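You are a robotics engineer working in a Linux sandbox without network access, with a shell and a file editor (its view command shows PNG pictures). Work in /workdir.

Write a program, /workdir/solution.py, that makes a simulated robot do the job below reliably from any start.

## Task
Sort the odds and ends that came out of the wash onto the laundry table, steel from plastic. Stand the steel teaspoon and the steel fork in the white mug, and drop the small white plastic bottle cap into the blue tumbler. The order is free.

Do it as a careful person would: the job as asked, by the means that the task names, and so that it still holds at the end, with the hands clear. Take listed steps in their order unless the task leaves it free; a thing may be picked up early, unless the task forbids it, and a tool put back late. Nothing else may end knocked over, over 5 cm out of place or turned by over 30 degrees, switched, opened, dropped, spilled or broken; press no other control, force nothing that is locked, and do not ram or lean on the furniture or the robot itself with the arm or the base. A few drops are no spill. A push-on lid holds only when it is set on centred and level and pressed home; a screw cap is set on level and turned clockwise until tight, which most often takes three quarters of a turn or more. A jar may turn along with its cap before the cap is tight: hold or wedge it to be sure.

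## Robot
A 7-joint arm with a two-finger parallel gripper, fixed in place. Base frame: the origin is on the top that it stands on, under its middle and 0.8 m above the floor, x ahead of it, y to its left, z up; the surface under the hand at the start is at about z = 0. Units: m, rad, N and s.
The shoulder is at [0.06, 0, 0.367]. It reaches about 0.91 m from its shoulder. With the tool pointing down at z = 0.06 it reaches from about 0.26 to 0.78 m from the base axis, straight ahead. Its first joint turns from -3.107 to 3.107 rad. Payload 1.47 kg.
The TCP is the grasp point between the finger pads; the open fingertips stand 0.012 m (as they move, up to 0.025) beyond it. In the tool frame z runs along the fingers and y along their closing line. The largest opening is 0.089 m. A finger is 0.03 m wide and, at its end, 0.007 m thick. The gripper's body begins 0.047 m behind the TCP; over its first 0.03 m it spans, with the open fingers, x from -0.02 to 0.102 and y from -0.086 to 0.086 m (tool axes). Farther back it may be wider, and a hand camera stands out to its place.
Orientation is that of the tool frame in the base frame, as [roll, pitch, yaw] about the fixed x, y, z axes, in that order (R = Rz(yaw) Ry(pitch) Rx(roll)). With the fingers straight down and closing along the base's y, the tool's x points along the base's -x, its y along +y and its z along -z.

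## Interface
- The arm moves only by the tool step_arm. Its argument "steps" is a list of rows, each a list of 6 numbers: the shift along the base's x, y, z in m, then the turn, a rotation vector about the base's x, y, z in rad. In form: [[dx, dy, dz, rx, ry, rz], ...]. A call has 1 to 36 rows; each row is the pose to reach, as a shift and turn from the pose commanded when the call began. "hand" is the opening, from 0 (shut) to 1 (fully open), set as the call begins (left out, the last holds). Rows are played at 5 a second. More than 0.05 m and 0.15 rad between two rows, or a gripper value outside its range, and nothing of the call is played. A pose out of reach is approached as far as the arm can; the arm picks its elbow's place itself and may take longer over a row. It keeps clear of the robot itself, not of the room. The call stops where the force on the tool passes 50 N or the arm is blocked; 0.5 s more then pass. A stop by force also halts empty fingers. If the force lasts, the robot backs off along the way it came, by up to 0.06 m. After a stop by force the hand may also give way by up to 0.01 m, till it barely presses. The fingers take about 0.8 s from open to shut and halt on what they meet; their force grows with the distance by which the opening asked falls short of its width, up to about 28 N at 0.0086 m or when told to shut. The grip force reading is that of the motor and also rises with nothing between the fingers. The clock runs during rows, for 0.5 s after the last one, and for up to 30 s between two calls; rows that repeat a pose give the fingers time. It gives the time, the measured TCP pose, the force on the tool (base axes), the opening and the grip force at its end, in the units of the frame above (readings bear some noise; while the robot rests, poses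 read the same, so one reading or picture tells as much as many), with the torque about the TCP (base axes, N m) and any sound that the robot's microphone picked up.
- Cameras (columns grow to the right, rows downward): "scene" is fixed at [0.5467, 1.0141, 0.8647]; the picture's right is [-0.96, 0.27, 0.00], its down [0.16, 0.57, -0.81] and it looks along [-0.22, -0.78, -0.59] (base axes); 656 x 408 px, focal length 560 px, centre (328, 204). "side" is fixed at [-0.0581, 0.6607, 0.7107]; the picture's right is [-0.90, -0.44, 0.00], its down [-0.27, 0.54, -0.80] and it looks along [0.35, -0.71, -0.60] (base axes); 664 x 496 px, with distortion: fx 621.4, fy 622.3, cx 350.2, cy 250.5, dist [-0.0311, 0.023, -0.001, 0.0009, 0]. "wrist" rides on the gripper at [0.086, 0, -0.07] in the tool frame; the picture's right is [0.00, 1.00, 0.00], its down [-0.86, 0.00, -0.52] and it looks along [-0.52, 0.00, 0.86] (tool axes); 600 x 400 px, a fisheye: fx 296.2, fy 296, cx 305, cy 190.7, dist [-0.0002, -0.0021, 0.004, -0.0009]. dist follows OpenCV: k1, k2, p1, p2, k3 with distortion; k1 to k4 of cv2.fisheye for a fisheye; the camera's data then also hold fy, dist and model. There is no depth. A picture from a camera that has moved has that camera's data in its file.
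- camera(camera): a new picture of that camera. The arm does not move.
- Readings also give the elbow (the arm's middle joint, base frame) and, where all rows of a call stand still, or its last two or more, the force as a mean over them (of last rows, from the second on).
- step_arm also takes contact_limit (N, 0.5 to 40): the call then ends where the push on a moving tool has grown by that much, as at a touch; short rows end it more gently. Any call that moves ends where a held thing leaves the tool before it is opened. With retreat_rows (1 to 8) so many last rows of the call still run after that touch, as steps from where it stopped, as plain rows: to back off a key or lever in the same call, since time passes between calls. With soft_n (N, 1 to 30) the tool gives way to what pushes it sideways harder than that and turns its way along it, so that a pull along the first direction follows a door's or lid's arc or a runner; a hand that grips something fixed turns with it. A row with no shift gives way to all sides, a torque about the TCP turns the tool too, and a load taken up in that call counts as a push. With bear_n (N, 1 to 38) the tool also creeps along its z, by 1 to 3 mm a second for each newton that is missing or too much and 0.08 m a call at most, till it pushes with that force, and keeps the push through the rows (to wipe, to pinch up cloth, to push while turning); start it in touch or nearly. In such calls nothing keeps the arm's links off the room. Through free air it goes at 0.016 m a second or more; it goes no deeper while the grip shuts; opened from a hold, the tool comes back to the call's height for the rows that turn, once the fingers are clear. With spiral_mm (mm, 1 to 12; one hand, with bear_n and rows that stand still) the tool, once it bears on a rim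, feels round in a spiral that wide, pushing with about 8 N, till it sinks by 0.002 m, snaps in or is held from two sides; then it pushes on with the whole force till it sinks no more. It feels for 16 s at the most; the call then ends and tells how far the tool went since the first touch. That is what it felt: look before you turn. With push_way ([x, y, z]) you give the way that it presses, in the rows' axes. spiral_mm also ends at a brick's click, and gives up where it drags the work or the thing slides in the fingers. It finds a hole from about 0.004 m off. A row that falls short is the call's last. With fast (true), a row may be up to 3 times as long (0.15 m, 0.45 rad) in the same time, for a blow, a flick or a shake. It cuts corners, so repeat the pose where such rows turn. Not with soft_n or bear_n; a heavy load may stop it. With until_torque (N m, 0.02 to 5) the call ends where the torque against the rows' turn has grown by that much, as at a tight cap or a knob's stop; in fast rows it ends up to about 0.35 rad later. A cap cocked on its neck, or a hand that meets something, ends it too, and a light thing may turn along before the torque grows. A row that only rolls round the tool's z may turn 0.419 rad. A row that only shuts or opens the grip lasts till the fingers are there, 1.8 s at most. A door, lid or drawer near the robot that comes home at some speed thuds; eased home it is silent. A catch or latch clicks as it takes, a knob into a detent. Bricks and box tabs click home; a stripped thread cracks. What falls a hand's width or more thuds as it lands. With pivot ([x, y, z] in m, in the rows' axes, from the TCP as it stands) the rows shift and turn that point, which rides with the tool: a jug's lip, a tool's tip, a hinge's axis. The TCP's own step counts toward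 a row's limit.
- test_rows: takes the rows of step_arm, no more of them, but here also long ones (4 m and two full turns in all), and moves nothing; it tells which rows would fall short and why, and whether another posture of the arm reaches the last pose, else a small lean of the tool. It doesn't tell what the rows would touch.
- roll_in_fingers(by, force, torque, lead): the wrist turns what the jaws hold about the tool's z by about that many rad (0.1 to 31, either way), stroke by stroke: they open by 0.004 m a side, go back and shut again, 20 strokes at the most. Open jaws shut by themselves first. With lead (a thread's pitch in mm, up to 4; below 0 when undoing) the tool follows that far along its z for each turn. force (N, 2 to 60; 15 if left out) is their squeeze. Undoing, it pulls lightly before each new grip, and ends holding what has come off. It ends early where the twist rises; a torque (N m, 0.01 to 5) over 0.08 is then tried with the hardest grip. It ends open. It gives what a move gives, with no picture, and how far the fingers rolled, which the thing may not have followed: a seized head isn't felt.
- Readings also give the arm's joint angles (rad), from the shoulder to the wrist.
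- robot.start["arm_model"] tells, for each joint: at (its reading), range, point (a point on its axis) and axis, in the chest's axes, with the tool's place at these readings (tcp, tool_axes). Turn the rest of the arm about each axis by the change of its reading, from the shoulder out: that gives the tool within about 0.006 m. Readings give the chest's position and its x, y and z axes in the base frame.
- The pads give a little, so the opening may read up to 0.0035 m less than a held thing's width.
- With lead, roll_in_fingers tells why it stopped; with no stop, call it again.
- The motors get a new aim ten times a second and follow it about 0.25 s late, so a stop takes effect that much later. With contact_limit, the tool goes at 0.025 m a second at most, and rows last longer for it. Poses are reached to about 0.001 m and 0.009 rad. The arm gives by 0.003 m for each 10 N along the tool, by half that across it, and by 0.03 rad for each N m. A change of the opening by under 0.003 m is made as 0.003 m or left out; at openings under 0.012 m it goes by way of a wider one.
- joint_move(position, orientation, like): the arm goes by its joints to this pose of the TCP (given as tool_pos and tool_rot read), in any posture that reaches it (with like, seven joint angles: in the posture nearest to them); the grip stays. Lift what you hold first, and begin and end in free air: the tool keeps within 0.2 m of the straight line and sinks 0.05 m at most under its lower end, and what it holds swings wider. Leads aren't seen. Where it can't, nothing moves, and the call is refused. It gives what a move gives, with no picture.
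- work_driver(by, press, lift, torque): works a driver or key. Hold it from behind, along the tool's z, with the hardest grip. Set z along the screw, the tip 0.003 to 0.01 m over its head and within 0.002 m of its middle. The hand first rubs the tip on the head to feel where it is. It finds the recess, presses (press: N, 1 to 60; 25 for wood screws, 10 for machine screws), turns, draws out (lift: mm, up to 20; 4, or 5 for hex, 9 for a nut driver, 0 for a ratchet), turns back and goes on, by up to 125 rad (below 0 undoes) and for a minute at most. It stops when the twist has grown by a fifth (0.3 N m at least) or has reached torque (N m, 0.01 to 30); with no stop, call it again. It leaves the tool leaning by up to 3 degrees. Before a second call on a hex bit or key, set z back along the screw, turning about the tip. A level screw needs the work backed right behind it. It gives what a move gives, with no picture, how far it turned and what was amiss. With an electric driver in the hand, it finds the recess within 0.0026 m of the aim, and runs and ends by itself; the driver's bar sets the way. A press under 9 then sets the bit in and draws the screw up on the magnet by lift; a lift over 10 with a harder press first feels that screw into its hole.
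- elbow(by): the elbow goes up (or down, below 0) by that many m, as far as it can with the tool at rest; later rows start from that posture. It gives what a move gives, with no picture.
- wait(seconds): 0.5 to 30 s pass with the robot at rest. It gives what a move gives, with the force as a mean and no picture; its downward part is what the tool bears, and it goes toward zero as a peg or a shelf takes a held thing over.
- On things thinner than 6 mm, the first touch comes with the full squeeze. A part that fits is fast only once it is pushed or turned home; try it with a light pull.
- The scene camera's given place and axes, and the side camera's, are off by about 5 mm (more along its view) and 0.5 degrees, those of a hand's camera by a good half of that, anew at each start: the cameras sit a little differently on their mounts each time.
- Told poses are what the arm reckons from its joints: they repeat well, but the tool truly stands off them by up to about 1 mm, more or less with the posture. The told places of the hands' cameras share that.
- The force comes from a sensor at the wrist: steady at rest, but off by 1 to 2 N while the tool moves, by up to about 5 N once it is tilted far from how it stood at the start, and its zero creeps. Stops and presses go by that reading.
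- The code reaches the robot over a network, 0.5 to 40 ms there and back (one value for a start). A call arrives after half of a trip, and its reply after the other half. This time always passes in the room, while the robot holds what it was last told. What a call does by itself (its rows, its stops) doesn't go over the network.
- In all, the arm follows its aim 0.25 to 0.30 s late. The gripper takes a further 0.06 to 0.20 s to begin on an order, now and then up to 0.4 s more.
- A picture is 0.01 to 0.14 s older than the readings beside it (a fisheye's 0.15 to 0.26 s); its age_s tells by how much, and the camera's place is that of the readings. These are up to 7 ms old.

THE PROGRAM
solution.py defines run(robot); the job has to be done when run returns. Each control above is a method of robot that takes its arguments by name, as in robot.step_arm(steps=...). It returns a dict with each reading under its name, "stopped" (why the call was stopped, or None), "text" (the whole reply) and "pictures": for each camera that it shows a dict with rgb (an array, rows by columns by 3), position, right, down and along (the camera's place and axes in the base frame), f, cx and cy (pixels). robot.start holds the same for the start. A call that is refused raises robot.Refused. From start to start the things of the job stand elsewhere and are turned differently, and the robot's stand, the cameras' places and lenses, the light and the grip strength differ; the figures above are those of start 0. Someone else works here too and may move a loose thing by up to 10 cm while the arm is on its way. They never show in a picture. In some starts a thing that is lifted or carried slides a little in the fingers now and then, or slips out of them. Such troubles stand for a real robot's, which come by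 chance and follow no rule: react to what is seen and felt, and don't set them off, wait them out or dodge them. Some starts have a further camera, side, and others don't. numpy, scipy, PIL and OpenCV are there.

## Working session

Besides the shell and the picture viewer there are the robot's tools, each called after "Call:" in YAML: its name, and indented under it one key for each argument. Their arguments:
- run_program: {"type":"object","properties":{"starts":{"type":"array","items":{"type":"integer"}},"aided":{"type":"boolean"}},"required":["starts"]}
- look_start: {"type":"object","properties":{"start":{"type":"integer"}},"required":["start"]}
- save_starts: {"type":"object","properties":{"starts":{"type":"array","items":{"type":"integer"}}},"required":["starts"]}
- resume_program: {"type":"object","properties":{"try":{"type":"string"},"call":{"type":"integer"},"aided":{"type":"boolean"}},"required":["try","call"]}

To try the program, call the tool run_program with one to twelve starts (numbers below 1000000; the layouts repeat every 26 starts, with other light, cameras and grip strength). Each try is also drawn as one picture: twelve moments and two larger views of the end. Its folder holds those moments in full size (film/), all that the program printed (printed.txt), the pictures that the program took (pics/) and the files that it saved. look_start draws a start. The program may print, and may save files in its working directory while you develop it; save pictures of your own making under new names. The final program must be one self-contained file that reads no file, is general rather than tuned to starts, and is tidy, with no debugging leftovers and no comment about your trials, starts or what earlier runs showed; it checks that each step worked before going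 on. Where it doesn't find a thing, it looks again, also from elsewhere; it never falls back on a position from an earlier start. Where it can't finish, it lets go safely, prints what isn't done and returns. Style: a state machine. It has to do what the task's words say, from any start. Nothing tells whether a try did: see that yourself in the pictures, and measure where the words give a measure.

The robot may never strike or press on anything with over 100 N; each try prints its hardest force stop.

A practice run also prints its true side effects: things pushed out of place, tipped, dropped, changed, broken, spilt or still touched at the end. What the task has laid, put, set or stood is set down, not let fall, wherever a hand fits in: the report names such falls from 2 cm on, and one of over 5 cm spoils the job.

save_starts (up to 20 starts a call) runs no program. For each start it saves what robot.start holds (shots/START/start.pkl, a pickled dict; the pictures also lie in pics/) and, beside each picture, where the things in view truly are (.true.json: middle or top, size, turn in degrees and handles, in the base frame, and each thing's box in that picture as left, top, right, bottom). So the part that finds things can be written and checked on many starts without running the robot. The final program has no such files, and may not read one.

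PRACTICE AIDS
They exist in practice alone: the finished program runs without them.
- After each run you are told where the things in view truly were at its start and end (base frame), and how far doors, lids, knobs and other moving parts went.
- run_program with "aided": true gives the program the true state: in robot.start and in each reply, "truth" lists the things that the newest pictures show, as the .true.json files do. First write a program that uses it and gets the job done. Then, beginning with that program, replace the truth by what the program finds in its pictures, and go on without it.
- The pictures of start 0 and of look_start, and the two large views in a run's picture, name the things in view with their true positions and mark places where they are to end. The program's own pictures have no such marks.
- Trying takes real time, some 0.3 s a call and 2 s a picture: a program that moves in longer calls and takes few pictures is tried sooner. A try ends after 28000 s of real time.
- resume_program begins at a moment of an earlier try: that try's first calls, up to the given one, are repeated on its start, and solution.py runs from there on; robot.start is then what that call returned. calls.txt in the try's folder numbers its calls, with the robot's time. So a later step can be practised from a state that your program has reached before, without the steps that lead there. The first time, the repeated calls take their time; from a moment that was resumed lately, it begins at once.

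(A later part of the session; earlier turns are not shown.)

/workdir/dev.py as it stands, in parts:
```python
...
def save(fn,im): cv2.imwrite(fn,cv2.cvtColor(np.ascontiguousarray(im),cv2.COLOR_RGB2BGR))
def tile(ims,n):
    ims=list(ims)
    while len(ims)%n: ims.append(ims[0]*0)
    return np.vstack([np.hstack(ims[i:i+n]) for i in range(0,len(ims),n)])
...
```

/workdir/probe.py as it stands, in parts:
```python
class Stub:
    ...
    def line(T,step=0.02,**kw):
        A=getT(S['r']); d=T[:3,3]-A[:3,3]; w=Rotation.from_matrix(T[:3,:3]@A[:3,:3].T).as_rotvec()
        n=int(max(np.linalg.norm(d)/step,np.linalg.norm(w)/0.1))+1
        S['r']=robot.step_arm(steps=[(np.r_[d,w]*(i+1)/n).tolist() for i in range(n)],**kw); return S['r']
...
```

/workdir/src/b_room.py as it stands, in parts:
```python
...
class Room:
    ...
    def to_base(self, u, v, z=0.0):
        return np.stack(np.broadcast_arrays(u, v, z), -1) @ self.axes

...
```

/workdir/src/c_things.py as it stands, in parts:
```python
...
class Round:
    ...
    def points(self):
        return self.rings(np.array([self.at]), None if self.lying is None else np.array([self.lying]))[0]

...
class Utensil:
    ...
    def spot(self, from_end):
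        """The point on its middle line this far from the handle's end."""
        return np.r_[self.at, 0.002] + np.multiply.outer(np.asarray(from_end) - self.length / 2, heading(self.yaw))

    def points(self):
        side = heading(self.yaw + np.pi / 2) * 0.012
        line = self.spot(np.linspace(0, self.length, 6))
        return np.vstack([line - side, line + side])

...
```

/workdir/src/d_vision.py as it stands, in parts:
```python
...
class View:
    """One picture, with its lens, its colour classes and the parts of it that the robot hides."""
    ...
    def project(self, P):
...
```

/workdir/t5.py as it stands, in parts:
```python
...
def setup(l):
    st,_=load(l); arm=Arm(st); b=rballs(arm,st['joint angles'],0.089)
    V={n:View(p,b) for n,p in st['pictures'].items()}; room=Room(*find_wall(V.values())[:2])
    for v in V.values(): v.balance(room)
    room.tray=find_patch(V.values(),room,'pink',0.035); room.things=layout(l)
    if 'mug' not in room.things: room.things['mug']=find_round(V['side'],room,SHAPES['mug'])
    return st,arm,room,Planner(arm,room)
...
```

```bash
cd /workdir; cat src/e_plans.py; cat probe.py; cat lib.py; cat t5.py
```

```text
# ---------------------------------------------------------------- ways to look, take and put

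WRIST_CAMERA = np.array([0.086, 0.0, -0.07])     # its place in the tool's frame
WRIST_AIM = np.array([-0.37, 0.0, 0.93])         # a line of sight that passes well clear of the fingers
FINGER_HALF_WIDTH = 0.015
LINE_SHARES = np.array([1, 0.75, 0.5, 0.25, 0.1, 0])


@dataclass
class Hold:
    """A thing in the hand: where it lay, the tool's pose when the jaws shut on it, and the opening on it."""
    name: str
    thing: object
    taken_at: np.ndarray
    width: float

    def in_tool(self, points):
        return apply(np.linalg.inv(self.taken_at), points)

    @property
    def spine(self):
        """The thing's upper and lower end, as it is to stand, in the tool's frame; the jaws have centred it."""
        if isinstance(self.thing, Utensil):
            ends = self.thing.spot([0, self.thing.length])
        else:
            ends = np.array(self.thing.axis_ends(np.array(self.thing.at), self.thing.lying)[::-1])
        return self.in_tool(ends) * (1, 0, 1)

    @property
    def balls(self):
        top, bottom = self.spine
        if isinstance(self.thing, Utensil):
            line = np.linspace(top, bottom + 0.004 * unit(top - bottom), 12)
            head = np.vstack([line[-3:] + (0, y, 0) for y in (-0.008, 0.008)])
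            return np.c_[np.vstack([line, head]), np.full(18, 0.004)]
        rings = self.in_tool(self.thing.points())
        rings[:, 1] -= rings[:, 1].mean()
        return np.c_[rings[::2], np.full(len(rings) // 2, 0.001)]

    def pose_for(self, bottom_at, up, side):
        """The tool's pose that has the thing's lower end at this place, its spine along up and the jaws along side."""
        top, bottom = self.spine
        R = tool_axes(up, side) @ tool_axes(unit(top - bottom), np.array([0.0, 1.0, 0.0])).T
        return pose(bottom_at - R @ bottom, R)


def lowest(T, opening, load=None):
    balls = hand_balls(opening) if load is None else np.vstack([hand_balls(opening), load])
    return (apply(T, balls[:, :3])[:, 2] - balls[:, 3]).min()


def approach(T, opening, way=UP, load=None):
    """The straight line that comes down along way from the travel height to the pose T."""
    rise = max(0.03, TRAVEL_HEIGHT + 0.004 - lowest(T, opening, load))
    return [shifted(T, way / way[2] * rise * share) for share in LINE_SHARES]


def pinch_pose(point, ahead, pitch, flip, opening):
    """The fingertips round this point on the table, pointing along ahead by pitch. flip: the camera is behind."""
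    R = tool_axes(ahead * np.sin(pitch) - UP * np.cos(pitch), np.cross(UP, ahead) * (1 if flip else -1))
    corner = -FINGER_HALF_WIDTH * np.sign(R[2, 0]) if abs(pitch) > 0.05 else 0.0
    return pose(np.array([point[0], point[1], 0.0]) - R @ (corner, 0, finger_reach(opening)), R)


def approach_ways(T):
    """Straight down, and along the fingers if these lean."""
    return [UP] if T[2, 2] < -0.98 else [UP, -T[:3, 2]]


def handle_grasps(utensil):
    """Grasps near the handle's end, from which the utensil can be stood up: (lines, costs)."""
    lines, costs = [], []
    for from_end in np.arange(0.006, utensil.length - 0.095, 0.011):
        for degrees, flip in product((-20, -10, 0, 10, 20, 30, 40), (False, True)):
            T = pinch_pose(utensil.spot(from_end + (0.01 if degrees == 0 else 0)), heading(utensil.yaw),
                           np.radians(degrees), flip, PINCH_OPENING)
            for way in approach_ways(T):
                lines.append(approach(T, PINCH_OPENING, way))
                costs.append(12 * abs(from_end - 0.012) + PITCH_COST[degrees] + 0.1 * (way[2] < 1))
    return lines, costs


def stand_in_mug(hold, mug):
    """Lines that lower the held utensil into the mug, leaning as it will rest there: (lines, costs)."""
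    lines, costs, load = [], [], hold.balls
    top, bottom = hold.spine
    side = np.sign(np.cross(unit(top - bottom), (0, 0, 1.0))[1])
    for way, degrees in product(np.radians(np.arange(0, 360, 15)), (28, 20, 10)):
        lean, ahead = np.radians(degrees), heading(way)
        foot = np.r_[mug.at, MUG_FLOOR] - ahead * min(0.02, 0.04 * np.tan(lean))
        T = hold.pose_for(foot, UP * np.cos(lean) + ahead * np.sin(lean), side * np.cross(UP, ahead))
        mouth = np.r_[mug.at, mug.height] - foot
        above = approach(shifted(T, mouth), hold.width, UP, load)[0]
        lines.append([above] + [shifted(T, mouth * share) for share in (1, 0.66, 0.33, 0.0)])
        costs.append(0.02 * (28 - degrees))
    return lines, costs


def cap_grasps(cap):
    lines, costs = [], []
    for way, degrees in product(np.radians(np.arange(0, 360, 15)), (0, 12, 24, 36, 48, -12)):
        pitch = np.radians(degrees)
        T = pinch_pose(cap.at, heading(way), pitch, False, cap.rim * 2)
        T = shifted(T, 0.002 * UP + heading(way) * np.clip(-0.04 * pitch, -0.009, 0.009))
        for way_in in approach_ways(T):
            lines.append(approach(T, CAP_OPENING, way_in))
            costs.append(0.012 * abs(degrees) + 0.1 * (way_in[2] < 1))
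    return lines, costs


def over_tumbler(hold, tumbler):
    """Lines that bring the held cap down to the tumbler's mouth."""
    lines, costs = [], []
    middle, load = hold.spine.mean(0), hold.balls
    for way, degrees in product(np.radians(np.arange(0, 360, 20)), (0, 15, 30, 45, -15)):
        R = pinch_pose((0, 0), heading(way), np.radians(degrees), False, hold.width)[:3, :3]
        T = pose(np.r_[tumbler.at, 0] - R @ middle, R)
        T = shifted(T, UP * (tumbler.height + 0.005 - lowest(T, hold.width + 0.012)))
        lines.append(approach(T, hold.width, UP, load)[::5])
        costs.append(0.012 * abs(degrees))
    return lines, costs


def lying_grasps(tumbler):
    """Grasps across a lying tumbler, near its mouth, with the fingers pointing toward its foot."""
    lines, costs = [], []
    foot, mouth = tumbler.axis_ends(np.array(tumbler.at), tumbler.lying)
    ahead = -heading(tumbler.lying)
    for degrees, flip, from_mouth in product((0, 15, 30, 45), (False, True), (0.032, 0.045)):
        R = pinch_pose((0, 0), ahead, np.radians(degrees), flip, MAX_OPENING)[:3, :3]
        T = pose(mouth + unit(foot - mouth) * from_mouth - R @ (0, 0, 0.005), R)
        if np.linalg.norm(T[:3, 3] - 0.047 * R[:, 2] - (mouth + tumbler.rim * UP)) > 0.012:
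            lines += [approach(T, MAX_OPENING, way) for way in approach_ways(T)]
            costs += [0.015 * (45 - degrees) + 0.1 * (way[2] < 1) for way in approach_ways(T)]
    return lines, costs


def stand_on_table(hold, room):
    """Lines that set the held tumbler upright, close to where it lay."""
    lines, costs, load = [], [], hold.balls
    top, bottom = hold.spine
    side = np.sign(np.cross(unit(top - bottom), (0, 0, 1.0))[1])
    for shift in [np.zeros(3)] + list(0.03 * heading(np.arange(6) * np.pi / 3)):
        foot = np.r_[hold.thing.at, 0] + shift
        if room.on_table(foot, hold.thing.rim):
            for way in np.radians(np.arange(0, 360, 20)):
                T = hold.pose_for(foot, UP, side * heading(way))
                lines.append(approach(T, hold.width, UP, load))
                costs.append(10 * np.linalg.norm(shift))
    return lines, costs


def viewpoints(target, distance, blocked, slants=(0, 15, 30), way=None):
    """Tool poses from which the hand's camera sees the target. blocked tells which points lie in something."""
    lines, costs = [], []
    ways = np.radians(np.arange(0, 360, 30)) if way is None else way + np.array([-0.3, 0, 0.3])
    for slant, way, roll in product(np.radians(slants), ways, np.radians(np.arange(0, 360, 45))):
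        sight = -UP * np.cos(slant) - heading(way) * np.sin(slant)
        if (slant == 0 and way != ways[0]) or blocked(target - np.outer(np.arange(0.02, distance, 0.02), sight)).any():
            continue
        side = unit(np.cross(sight, heading(roll)))
        R = tool_axes(sight, side) @ tool_axes(unit(WRIST_AIM), np.array([0.0, 1.0, 0.0])).T
        T = pose(target - distance * sight - R @ WRIST_CAMERA, R)
        if lowest(T, MAX_OPENING) > TRAVEL_HEIGHT:
            lines.append([T])
            costs.append(0.7 * slant + 0.4 * (1 + R[2, 2]))
    return lines, costs
class Stub:
    def __init__(s,at,r,h): s.at,s.r,s.h=np.array(at),r,h
    def gap(s,P,hollow=False): return post_gap(P,s.at,s.r,s.h)
def getT(r): return pose(r['tool_pos'],Rotation.from_euler('xyz',r['tool_rot']).as_matrix())
def run(robot):
    np.set_printoptions(precision=3,suppress=True,linewidth=200)
    arm=Arm(robot.start); room=Room(np.radians(-45),0.448); pl=Planner(arm,room)
    room.things={'mug':Stub((0.582,0.085),0.07,0.085),'t':Stub((0.295,0.268),0.04,0.105)}
    S={'r':robot.start}
    q=lambda: np.array(S['r']['joint angles'])
    def jm(qq):
        T=arm.tool_pose(qq)[0]; t0=S['r']['time']
        S['r']=robot.joint_move(position=T[:3,3].tolist(),orientation=Rotation.from_matrix(T[:3,:3]).as_euler('xyz').tolist(),like=qq.tolist())
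        print('jm',qq,q()-qq,getT(S['r'])[:3,3]-T[:3,3],S['r']['stopped'],S['r']['time']-t0)
    def line(T,step=0.02,**kw):
        A=getT(S['r']); d=T[:3,3]-A[:3,3]; w=Rotation.from_matrix(T[:3,:3]@A[:3,:3].T).as_rotvec()
        n=int(max(np.linalg.norm(d)/step,np.linalg.norm(w)/0.1))+1
        S['r']=robot.step_arm(steps=[(np.r_[d,w]*(i+1)/n).tolist() for i in range(n)],**kw); return S['r']
    def go(lines,op):
        o=pl.options(lines,np.zeros(len(lines)),q(),op)[0]
        for w in pl.route(q(),o[2][0],op): jm(w)
        return o
    line(shifted(getT(S['r']),-0.06*room.axes[1]))
    R=tool_axes(-UP,heading(np.pi/2+1.5))
    G=pose((0.42,0.08,0.03),R)
    o=go([[shifted(G,UP*h) for h in (0.12,0.08,0.04,0)]],0.089)
    line(G); print('pred',o[2][-1],'got',q())
    for hand in (1.0,0.7,0.5,0.35,0.25,0.12,0.0):
        line(G,hand=hand); line(G)
        r=line(shifted(G,-UP*0.025),0.002,contact_limit=2.0)
        print(hand,r['time'],r['tool_pos'],r['contact_force'],r['grip_width'],str(r['stopped'])[:50],q())
        line(G)
    line(shifted(G,UP*0.12),hand=0.3)
    # look at the fork and the spoon from close by
    for c,yaw in (((0.26,0.148),-70),((0.202,0.006),31)):
        a=heading(np.radians(yaw))
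        for side,t in ((1,0),(-1,0),(1,0.6)):
            z=-UP*np.cos(t)+a*np.sin(t); R=tool_axes(z,side*np.cross(UP,a)*-1)
            G=pose(np.r_[c,0.15]-a*0.04,R)
            try: o=go([[G]],0.03); robot.camera(camera='wrist')
            except IndexError: print('no pose',c,side,t)
    # how near the plate will it go
    for yaw in (0,np.pi/2,np.pi-0.01):
      for t in (0,0.4):
        R=turn((0,1,0),t)@tool_axes(-UP,heading(yaw+np.pi/2)); G=pose((0.3,-0.06,0.03),R)
        try: o=go([[shifted(G,UP*h) for h in (0.12,0.08,0.04,0)]],0.03)
        except IndexError: print('no pose',yaw,t); continue
        line(G)
        r=robot.test_rows(steps=[[-0.005*(i+1),0,0,0,0,0] for i in range(36)])
        qq=q(); out=[]
        for i in range(36):
            Gi=shifted(G,(-0.005*(i+1),0,0)); qs,ok=arm.solve(Gi[None],qq[None],10); qq=qs[0]
            out.append((i+1,bool(ok[0]),round(float(pl.hand_gap(Gi[None],0.027)[0]),4),round(float(pl.link_gap(arm.frames(qq),0.027)[0]),4)))
        print(yaw,t,r['text'][:230]); print([x for x in out if min(x[2:])<0.005 or not x[1]][:5])
        line(shifted(G,UP*0.12))
import glob as _g
for _f in sorted(_g.glob('/workdir/src/*.py')): exec(compile(open(_f).read(),_f,'exec'))
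from dev import load,starts,save,tile,pic
np.set_printoptions(precision=3,suppress=True,linewidth=200)
NAMES={'tumbler':'plastic tumbler','mug':'enamel mug','cap':'bottle cap','fork':'fork','teaspoon':'teaspoon'}
def rballs(arm,q,op):
    F=arm.frames(q); hb=hand_balls(op)
    return np.vstack([np.c_[arm.link_balls(F)[0],LINK_BALLS[:,4]],np.c_[apply(F[0,6]@arm.tool,hb[:,:3]),hb[:,3]]])
def layout(l):
    T={}
    for s in starts():
        if s%26==l: T.update(load(s)[1])
    out={}
    for n,t in NAMES.items():
        if t in T:
            c=T[t]['centre']; yaw=np.radians(T[t]['yaw'])
            if n=='mug': c=np.array(c)-0.0147*heading(yaw); out[n]=replace(SHAPES[n],at=tuple(c[:2]),ears=(yaw-0.26,yaw,yaw+0.26))
            elif n in('fork','teaspoon'): out[n]=replace(SHAPES[n],at=tuple(c[:2]),yaw=yaw)
            else: out[n]=replace(SHAPES[n],at=tuple(c[:2]),lying=(np.radians(94) if c[2]<0.05 and n=='tumbler' else None))
    if 'mug' not in out and 'mug' in T:
        yaw=np.radians(T['mug']['yaw']); out['mug']=replace(SHAPES['mug'],at=tuple(T['mug']['top'][:2]),ears=(yaw-0.26,yaw,yaw+0.26))
    return out
from lib import *
import pickle,time,sys
from multiprocessing import Pool
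W=pickle.load(open('walls.pkl','rb'))
MUGS={0:((0.567,0.084),3),8:None}
def setup(l):
    st,_=load(l); arm=Arm(st); b=rballs(arm,st['joint angles'],0.089)
    V={n:View(p,b) for n,p in st['pictures'].items()}; room=Room(*find_wall(V.values())[:2])
    for v in V.values(): v.balance(room)
    room.tray=find_patch(V.values(),room,'pink',0.035); room.things=layout(l)
    if 'mug' not in room.things: room.things['mug']=find_round(V['side'],room,SHAPES['mug'])
    return st,arm,room,Planner(arm,room)
def desc(T): return 'tilt %d'%np.degrees(np.arccos(-T[2,2]))
def one(l):
    st,arm,room,pl=setup(l); out=f'{l}:'; q0=np.array([room.angle+0.9,0,0,2.3,0,0.8,0]); th=room.things; t0=time.time()
    if th['tumbler'].lying is not None:
        L,C=lying_grasps(th['tumbler']); o=pl.options(L,C,q0,0.089,skip=('tumbler',)); T=L[o[0][1]][-1]
        h=Hold('tumbler',th['tumbler'],T,0.068); L,C=stand_on_table(h,room); o2=pl.options(L,C,q0,0.089,h.balls,skip=('tumbler',))
        out+=f' right {desc(T)} {desc(L[o2[0][1]][-1])}'; th['tumbler']=replace(th['tumbler'],lying=None)
    L,C=cap_grasps(th['cap']); o=pl.options(L,C,q0,CAP_OPENING,skip=('cap',))
    if o:
        T=L[o[0][1]][-1]; h=Hold('cap',th.pop('cap'),T,0.034); L,C=over_tumbler(h,th['tumbler']); o2=pl.options(L,C,q0,0.046,h.balls,skip=('in tumbler',))
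        out+=f' cap {desc(T)} {o[0][0]:.1f}/'+(f'{desc(L[o2[0][1]][-1])}' if o2 else 'NONE')
    else: out+=' cap NONE'
    for n in('teaspoon','fork'):
        u=th.pop(n); L,C=handle_grasps(u); o=pl.options(L,C,q0,PINCH_OPENING,most=120); seen=set(); res=' NOGRASP' if not o else ' NOINSERT'
        for c,i,p in o:
            if i in seen: continue
            seen.add(i); T=L[i][-1]; h=Hold(n,u,T,0.012); L2,C2=stand_in_mug(h,th['mug']); o2=pl.options(L2,C2,p[0],PINCH_OPENING,h.balls,skip=('in mug',),tries=10)
            if o2:
                a=heading(u.yaw); res=f' pitch {np.degrees(np.arcsin(T[:3,2]@a)):.0f} {"B" if T[:3,0]@a>0 else "A"} s={(T[:3,3]+0.025*T[:3,2]-u.spot(0))@a:.3f} c={c:.1f} n{len(seen)} ins {desc(L2[o2[0][1]][-1])} c={o2[0][0]:.1f} route {pl.route(p[0],o2[0][2][0],0.012,h.balls) is not None}'; break
            if len(seen)>8: break
        out+=f' | {n[:4]}'+res; room.standing.add(n)
    return out+f' {time.time()-t0:.0f}s'
if __name__=='__main__':
    for o in Pool(2).map(one,range(26)): print(o)
```

View /workdir/start0/pics/000_side.png

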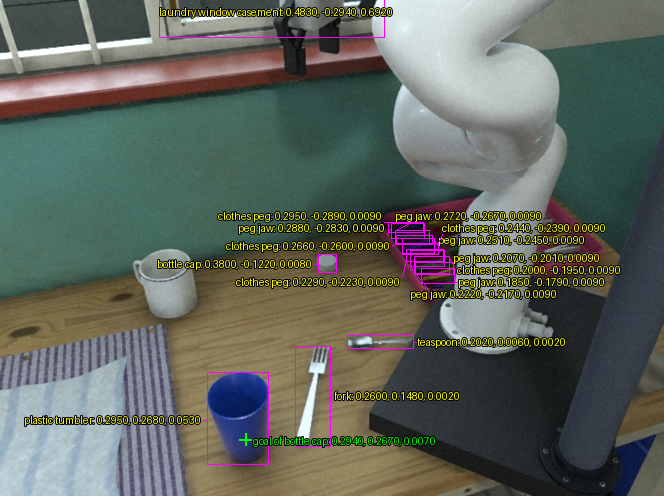

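```bash
cd /workdir; cat dev.py; cat > t6.py <<'E'
from lib import *
from t5 import setup
import matplotlib
E
python -c "import matplotlib; print(matplotlib.__version__)"; cat shots/0/pics/*side*.true.json | head -80
```

```text
import json,pickle,glob,os,numpy as np
def starts(): return sorted(int(d) for d in os.listdir('/workdir/shots'))
def load(s):
    st=pickle.load(open(f'/workdir/shots/{s}/start.pkl','rb'))
    th={}
    for f in glob.glob(f'/workdir/shots/{s}/pics/*.true.json'):
        for t in json.load(open(f))['things']:
            th[t['name']]=t
    return st,th
import cv2
def project(c,P):
    d=np.asarray(P,float)-c['position']
    x,y,z=d@c['right'],d@c['down'],d@c['along']
    k=c.get('dist',np.zeros(5))
    if c.get('model')=='fisheye':
        r=np.hypot(x,y)+1e-12; t=np.arctan2(r,z); t2=t*t
        s=t*(1+t2*(k[0]+t2*(k[1]+t2*(k[2]+t2*k[3]))))/r
        a,b=x*s,y*s
    else:
        z=np.maximum(z,1e-3); a,b=x/z,y/z; r2=a*a+b*b
        g=1+r2*(k[0]+r2*(k[1]+r2*k[4]))
        a,b=a*g+2*k[2]*a*b+k[3]*(r2+2*a*a),b*g+k[2]*(r2+2*b*b)+2*k[3]*a*b
    return np.stack([c['cx']+c['f']*a,c['cy']+c.get('fy',c['f'])*b],-1)
def ortho(c,x0,x1,y0,y1,res,z=0):
    xs=np.arange(x1,x0,-res); ys=np.arange(y1,y0,-res)
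    X,Y=np.meshgrid(xs,ys,indexing='ij')
    uv=project(c,np.stack([X,Y,X*0+z],-1)).astype(np.float32)
    return cv2.remap(c['rgb'],uv[...,0],uv[...,1],cv2.INTER_LINEAR)
def grid(im,x1,y1,res,step=0.05):
    im=np.ascontiguousarray(im)
    for k in range(-30,30):
        r=int(round((x1-k*step)/res)); c=int(round((y1-k*step)/res))
        col=(0,255,255) if k==0 else (0,160,0)
        if 0<=r<im.shape[0]: im[r,::3]=col; cv2.putText(im,'%.2f'%(k*step),(0,r),0,0.35,(255,255,0))
        if 0<=c<im.shape[1]: im[::3,c]=col; cv2.putText(im,'%.2f'%(k*step),(c,10),0,0.3,(255,255,0))
    return im
def save(fn,im): cv2.imwrite(fn,cv2.cvtColor(np.ascontiguousarray(im),cv2.COLOR_RGB2BGR))
def tile(ims,n):
    ims=list(ims)
    while len(ims)%n: ims.append(ims[0]*0)
    return np.vstack([np.hstack(ims[i:i+n]) for i in range(0,len(ims),n)])
def pic(fn):
    c=json.load(open(fn[:-4]+'.json')); c={k:(np.array(v) if isinstance(v,list) else v) for k,v in c.items()}
    c['rgb']=cv2.imread(fn)[...,::-1].copy(); return c
{"time_s": 0.0, "things": [{"name": "teaspoon", "centre": [0.202, 0.006, 0.002], "size": [0.13, 0.025, 0.005], "yaw": 31.0, "tilt": 0, "foot_top_z": [0.0, 0.005], "handles": [[0.18, -0.008, 0.002]], "box": [347, 335, 413, 348]}, {"name": "fork", "centre": [0.26, 0.148, 0.002], "size": [0.185, 0.024, 0.004], "yaw": -70.0, "tilt": 0, "foot_top_z": [0.0, 0.004], "handles": [[0.247, 0.182, 0.002]], "box": [295, 346, 330, 446]}, {"name": "bottle cap", "centre": [0.38, -0.122, 0.008], "size": [0.034, 0.034, 0.016], "yaw": 15.0, "tilt": 0, "foot_top_z": [0.0, 0.016], "box": [318, 254, 336, 272]}, {"name": "plastic tumbler", "centre": [0.295, 0.268, 0.053], "size": [0.074, 0.075, 0.105], "yaw": 46.0, "tilt": 0, "foot_top_z": [0.0, 0.105], "box": [207, 372, 268, 464]}, {"name": "laundry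 window casement", "centre": [0.483, -0.294, 0.692], "handles": [[0.619, -0.093, 0.493]], "moves": "turns", "axis": [0.0, 0.0, -1.0], "pivot": [0.314, -0.485, 0.35], "now": 0.0, "shut_open": [0.0, 70.0], "box": [159, -16, 384, 37]}, {"name": "peg jaw", "centre": [0.251, -0.245, 0.009], "moves": "turns", "axis": [0.0, 0.0, -1.0], "pivot": [0.247, -0.242, 0.009], "now": -0.0, "shut_open": [0.0, 18.0], "box": [402, 238, 434, 253]}, {"name": "clothes peg", "centre": [0.244, -0.239, 0.009], "size": [0.072, 0.009, 0.01], "yaw": 49.0, "tilt": 0, "foot_top_z": [0.004, 0.014], "box": [402, 243, 438, 254]}, {"name": "clothes peg", "centre": [0.229, -0.223, 0.009], "size": [0.072, 0.009, 0.01], "yaw": -131.0, "tilt": 0, "foot_top_z": [0.004, 0.014], "box": [406, 249, 443, 261]}, {"name": "peg jaw", "centre": [0.222, -0.217, 0.009], "moves": "turns", "axis": [0.0, 0.0, -1.0], "pivot": [0.226, -0.22, 0.009], "now": -0.0, "shut_open": [0.0, 18.0], "box": [410, 250, 444, 266]}, {"name": "clothes peg", "centre": [0.266, -0.26, 0.009], "size": [0.072, 0.009, 0.01], "yaw": 42.0, "tilt": 0, "foot_top_z": [0.004, 0.014], "box": [396, 235, 432, 244]}, {"name": "peg jaw", "centre": [0.272, -0.267, 0.009], "moves": "turns", "axis": [0.0, 0.0, -1.0], "pivot": [0.269, -0.264, 0.009], "now": -0.0, "shut_open": [0.0, 18.0], "box": [395, 230, 429, 243]}, {"name": "peg jaw", "centre": [0.207, -0.201, 0.009], "moves": "turns", "axis": [0.0, 0.0, -1.0], "pivot": [0.204, -0.198, 0.009], "now": -0.0, "shut_open": [0.0, 18.0], "box": [414, 256, 449, 273]}, {"name": "clothes peg", "centre": [0.2, -0.195, 0.009], "size": [0.072, 0.009, 0.01], "yaw": 48.0, "tilt": 0, "foot_top_z": [0.004, 0.014], "box": [415, 262, 453, 274]}, {"name": "peg jaw", "centre": [0.288, -0.283, 0.009], "moves": "turns", "axis": [0.0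, 0.0, -1.0], "pivot": [0.291, -0.286, 0.009], "now": -0.0, "shut_open": [0.0, 18.0], "box": [391, 223, 424, 238]}, {"name": "clothes peg", "centre": [0.295, -0.289, 0.009], "size": [0.072, 0.009, 0.01], "yaw": -132.0, "tilt": 0, "foot_top_z": [0.004, 0.014], "box": [388, 222, 423, 232]}, {"name": "peg jaw", "centre": [0.185, -0.179, 0.009], "moves": "turns", "axis": [0.0, 0.0, -1.0], "pivot": [0.182, -0.176, 0.009], "now": -0.0, "shut_open": [0.0, 18.0], "box": [421, 268, 454, 283]}]}Traceback (most recent call last):
  File "<string>", line 1, in <module>
    import matplotlib; print(matplotlib.__version__)
    ^^^^^^^^^^^^^^^^^
ModuleNotFoundError: No module named 'matplotlib'
```

```bash
cd /workdir; cat > t6.py <<'E'
from lib import *
from t5 import setup
import sys
def draw(room,title,extra=()):
    im=np.full((330,400,3),235,np.uint8); res=0.002
    def px(P):
        Q=np.asarray(P)[...,:3]@room.axes.T
        return np.stack([(0.6-Q[...,0])/res,(room.wall+0.02-Q[...,1])/res],-1).round().astype(np.int32)
    def poly(P,c,f=False):
        h=cv2.convexHull(px(P)); cv2.fillConvexPoly(im,h,c) if f else cv2.polylines(im,[h],True,c,1)
    cv2.line(im,(0,10),(400,10),(0,120,0),2)
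    poly(np.array([(x,y,0) for x in(-.14,.14) for y in (-.125,.218)]),(60,60,60))
    cv2.circle(im,tuple(px((0.06,0,0))),30,(60,60,60))
    if room.tray: poly(room.to_base(*np.array([(u,v) for u in (room.tray[0][0],room.tray[1][0]) for v in (room.tray[0][1],room.tray[1][1])]).T),(230,0,130))
    for n,t in room.things.items():
        if isinstance(t,Round): poly(t.points(),{'mug':(0,0,0),'tumbler':(0,0,255),'cap':(255,0,0)}[n])
        else:
            cv2.line(im,tuple(px(t.spot(0))),tuple(px(t.spot(t.length))),(200,80,0) if t.tines else (0,140,140),2); cv2.circle(im,tuple(px(t.spot(t.length-0.015))),6,(200,80,0) if t.tines else (0,140,140),-1)
    for P,c in extra: poly(P,c)
    cv2.putText(im,title,(5,320),0,0.7,(0,0,0),2); im[:,-1]=0; im[-1]=0
    return im
if __name__=='__main__':
    save('pics/lay.png',tile([draw(setup(int(l))[2],l) for l in sys.argv[1:]],4))
E
OMP_NUM_THREADS=1 python t6.py 0 4 10 11 12 15 23 24 5 7 17 18 20 21 25 3
```

```text
(no output)
```

View /workdir/pics/lay.png

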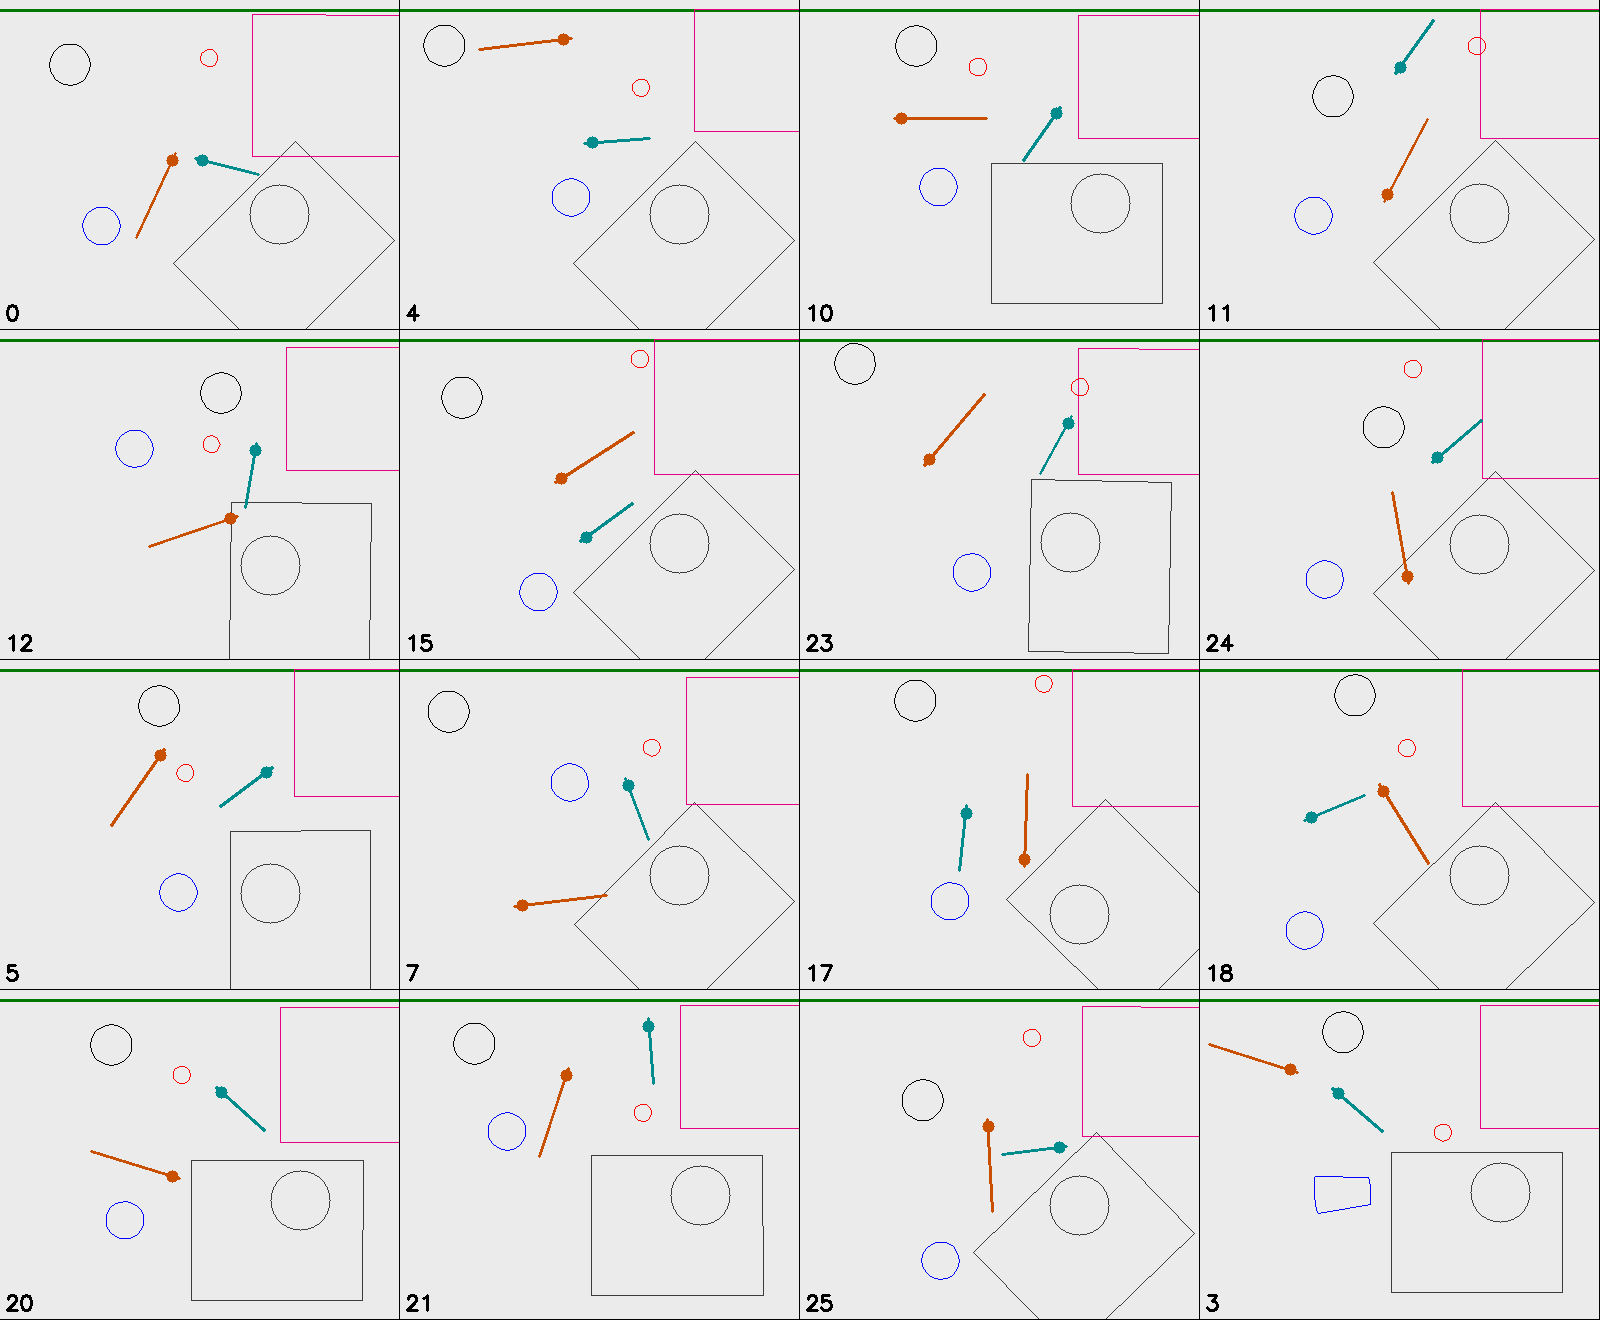

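```bash
cd /workdir; cat > t7.py <<'E'
from lib import *
from t5 import setup
import sys
ims=[]
for l in map(int,sys.argv[1:]):
    st,arm,room,pl=setup(l); print(l,room.tray,room.wall)
    for n in ('wrist','side'):
        v=View(st['pictures'][n],np.zeros((0,4))); im=v.rgb.copy()
        lo,hi=room.tray
        P=room.to_base(np.array([lo[0],hi[0],hi[0],lo[0]]),np.array([lo[1],lo[1],hi[1],hi[1]]),0.035)
        P=np.vstack([np.linspace(P[i],P[(i+1)%4],40) for i in range(4)])
        for p in v.project(P): cv2.circle(im,tuple(np.clip(p,-999,2000).round().astype(int)),1,(0,255,0),-1)
        ims.append(im[:400,:600])
save('pics/a.png',tile(ims,2))
E
OMP_NUM_THREADS=1 python t7.py 11 23 15
```

```text
11 ((np.float64(-0.35499999999999976), np.float64(0.19300000000000017), -1), (np.float64(0.03900000000000059), np.float64(0.4510000000000002), 0.03900000000000001)) 0.4480000000000002
23 ((np.float64(-0.35099999999999976), np.float64(0.13900000000000012), -1), (np.float64(0.04300000000000059), np.float64(0.3890000000000001), 0.03900000000000001)) 0.40600000000000014
15 ((np.float64(-0.3069999999999997), np.float64(0.18100000000000016), -1), (np.float64(0.09100000000000064), np.float64(0.4510000000000002), 0.03900000000000001)) 0.4480000000000002
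```

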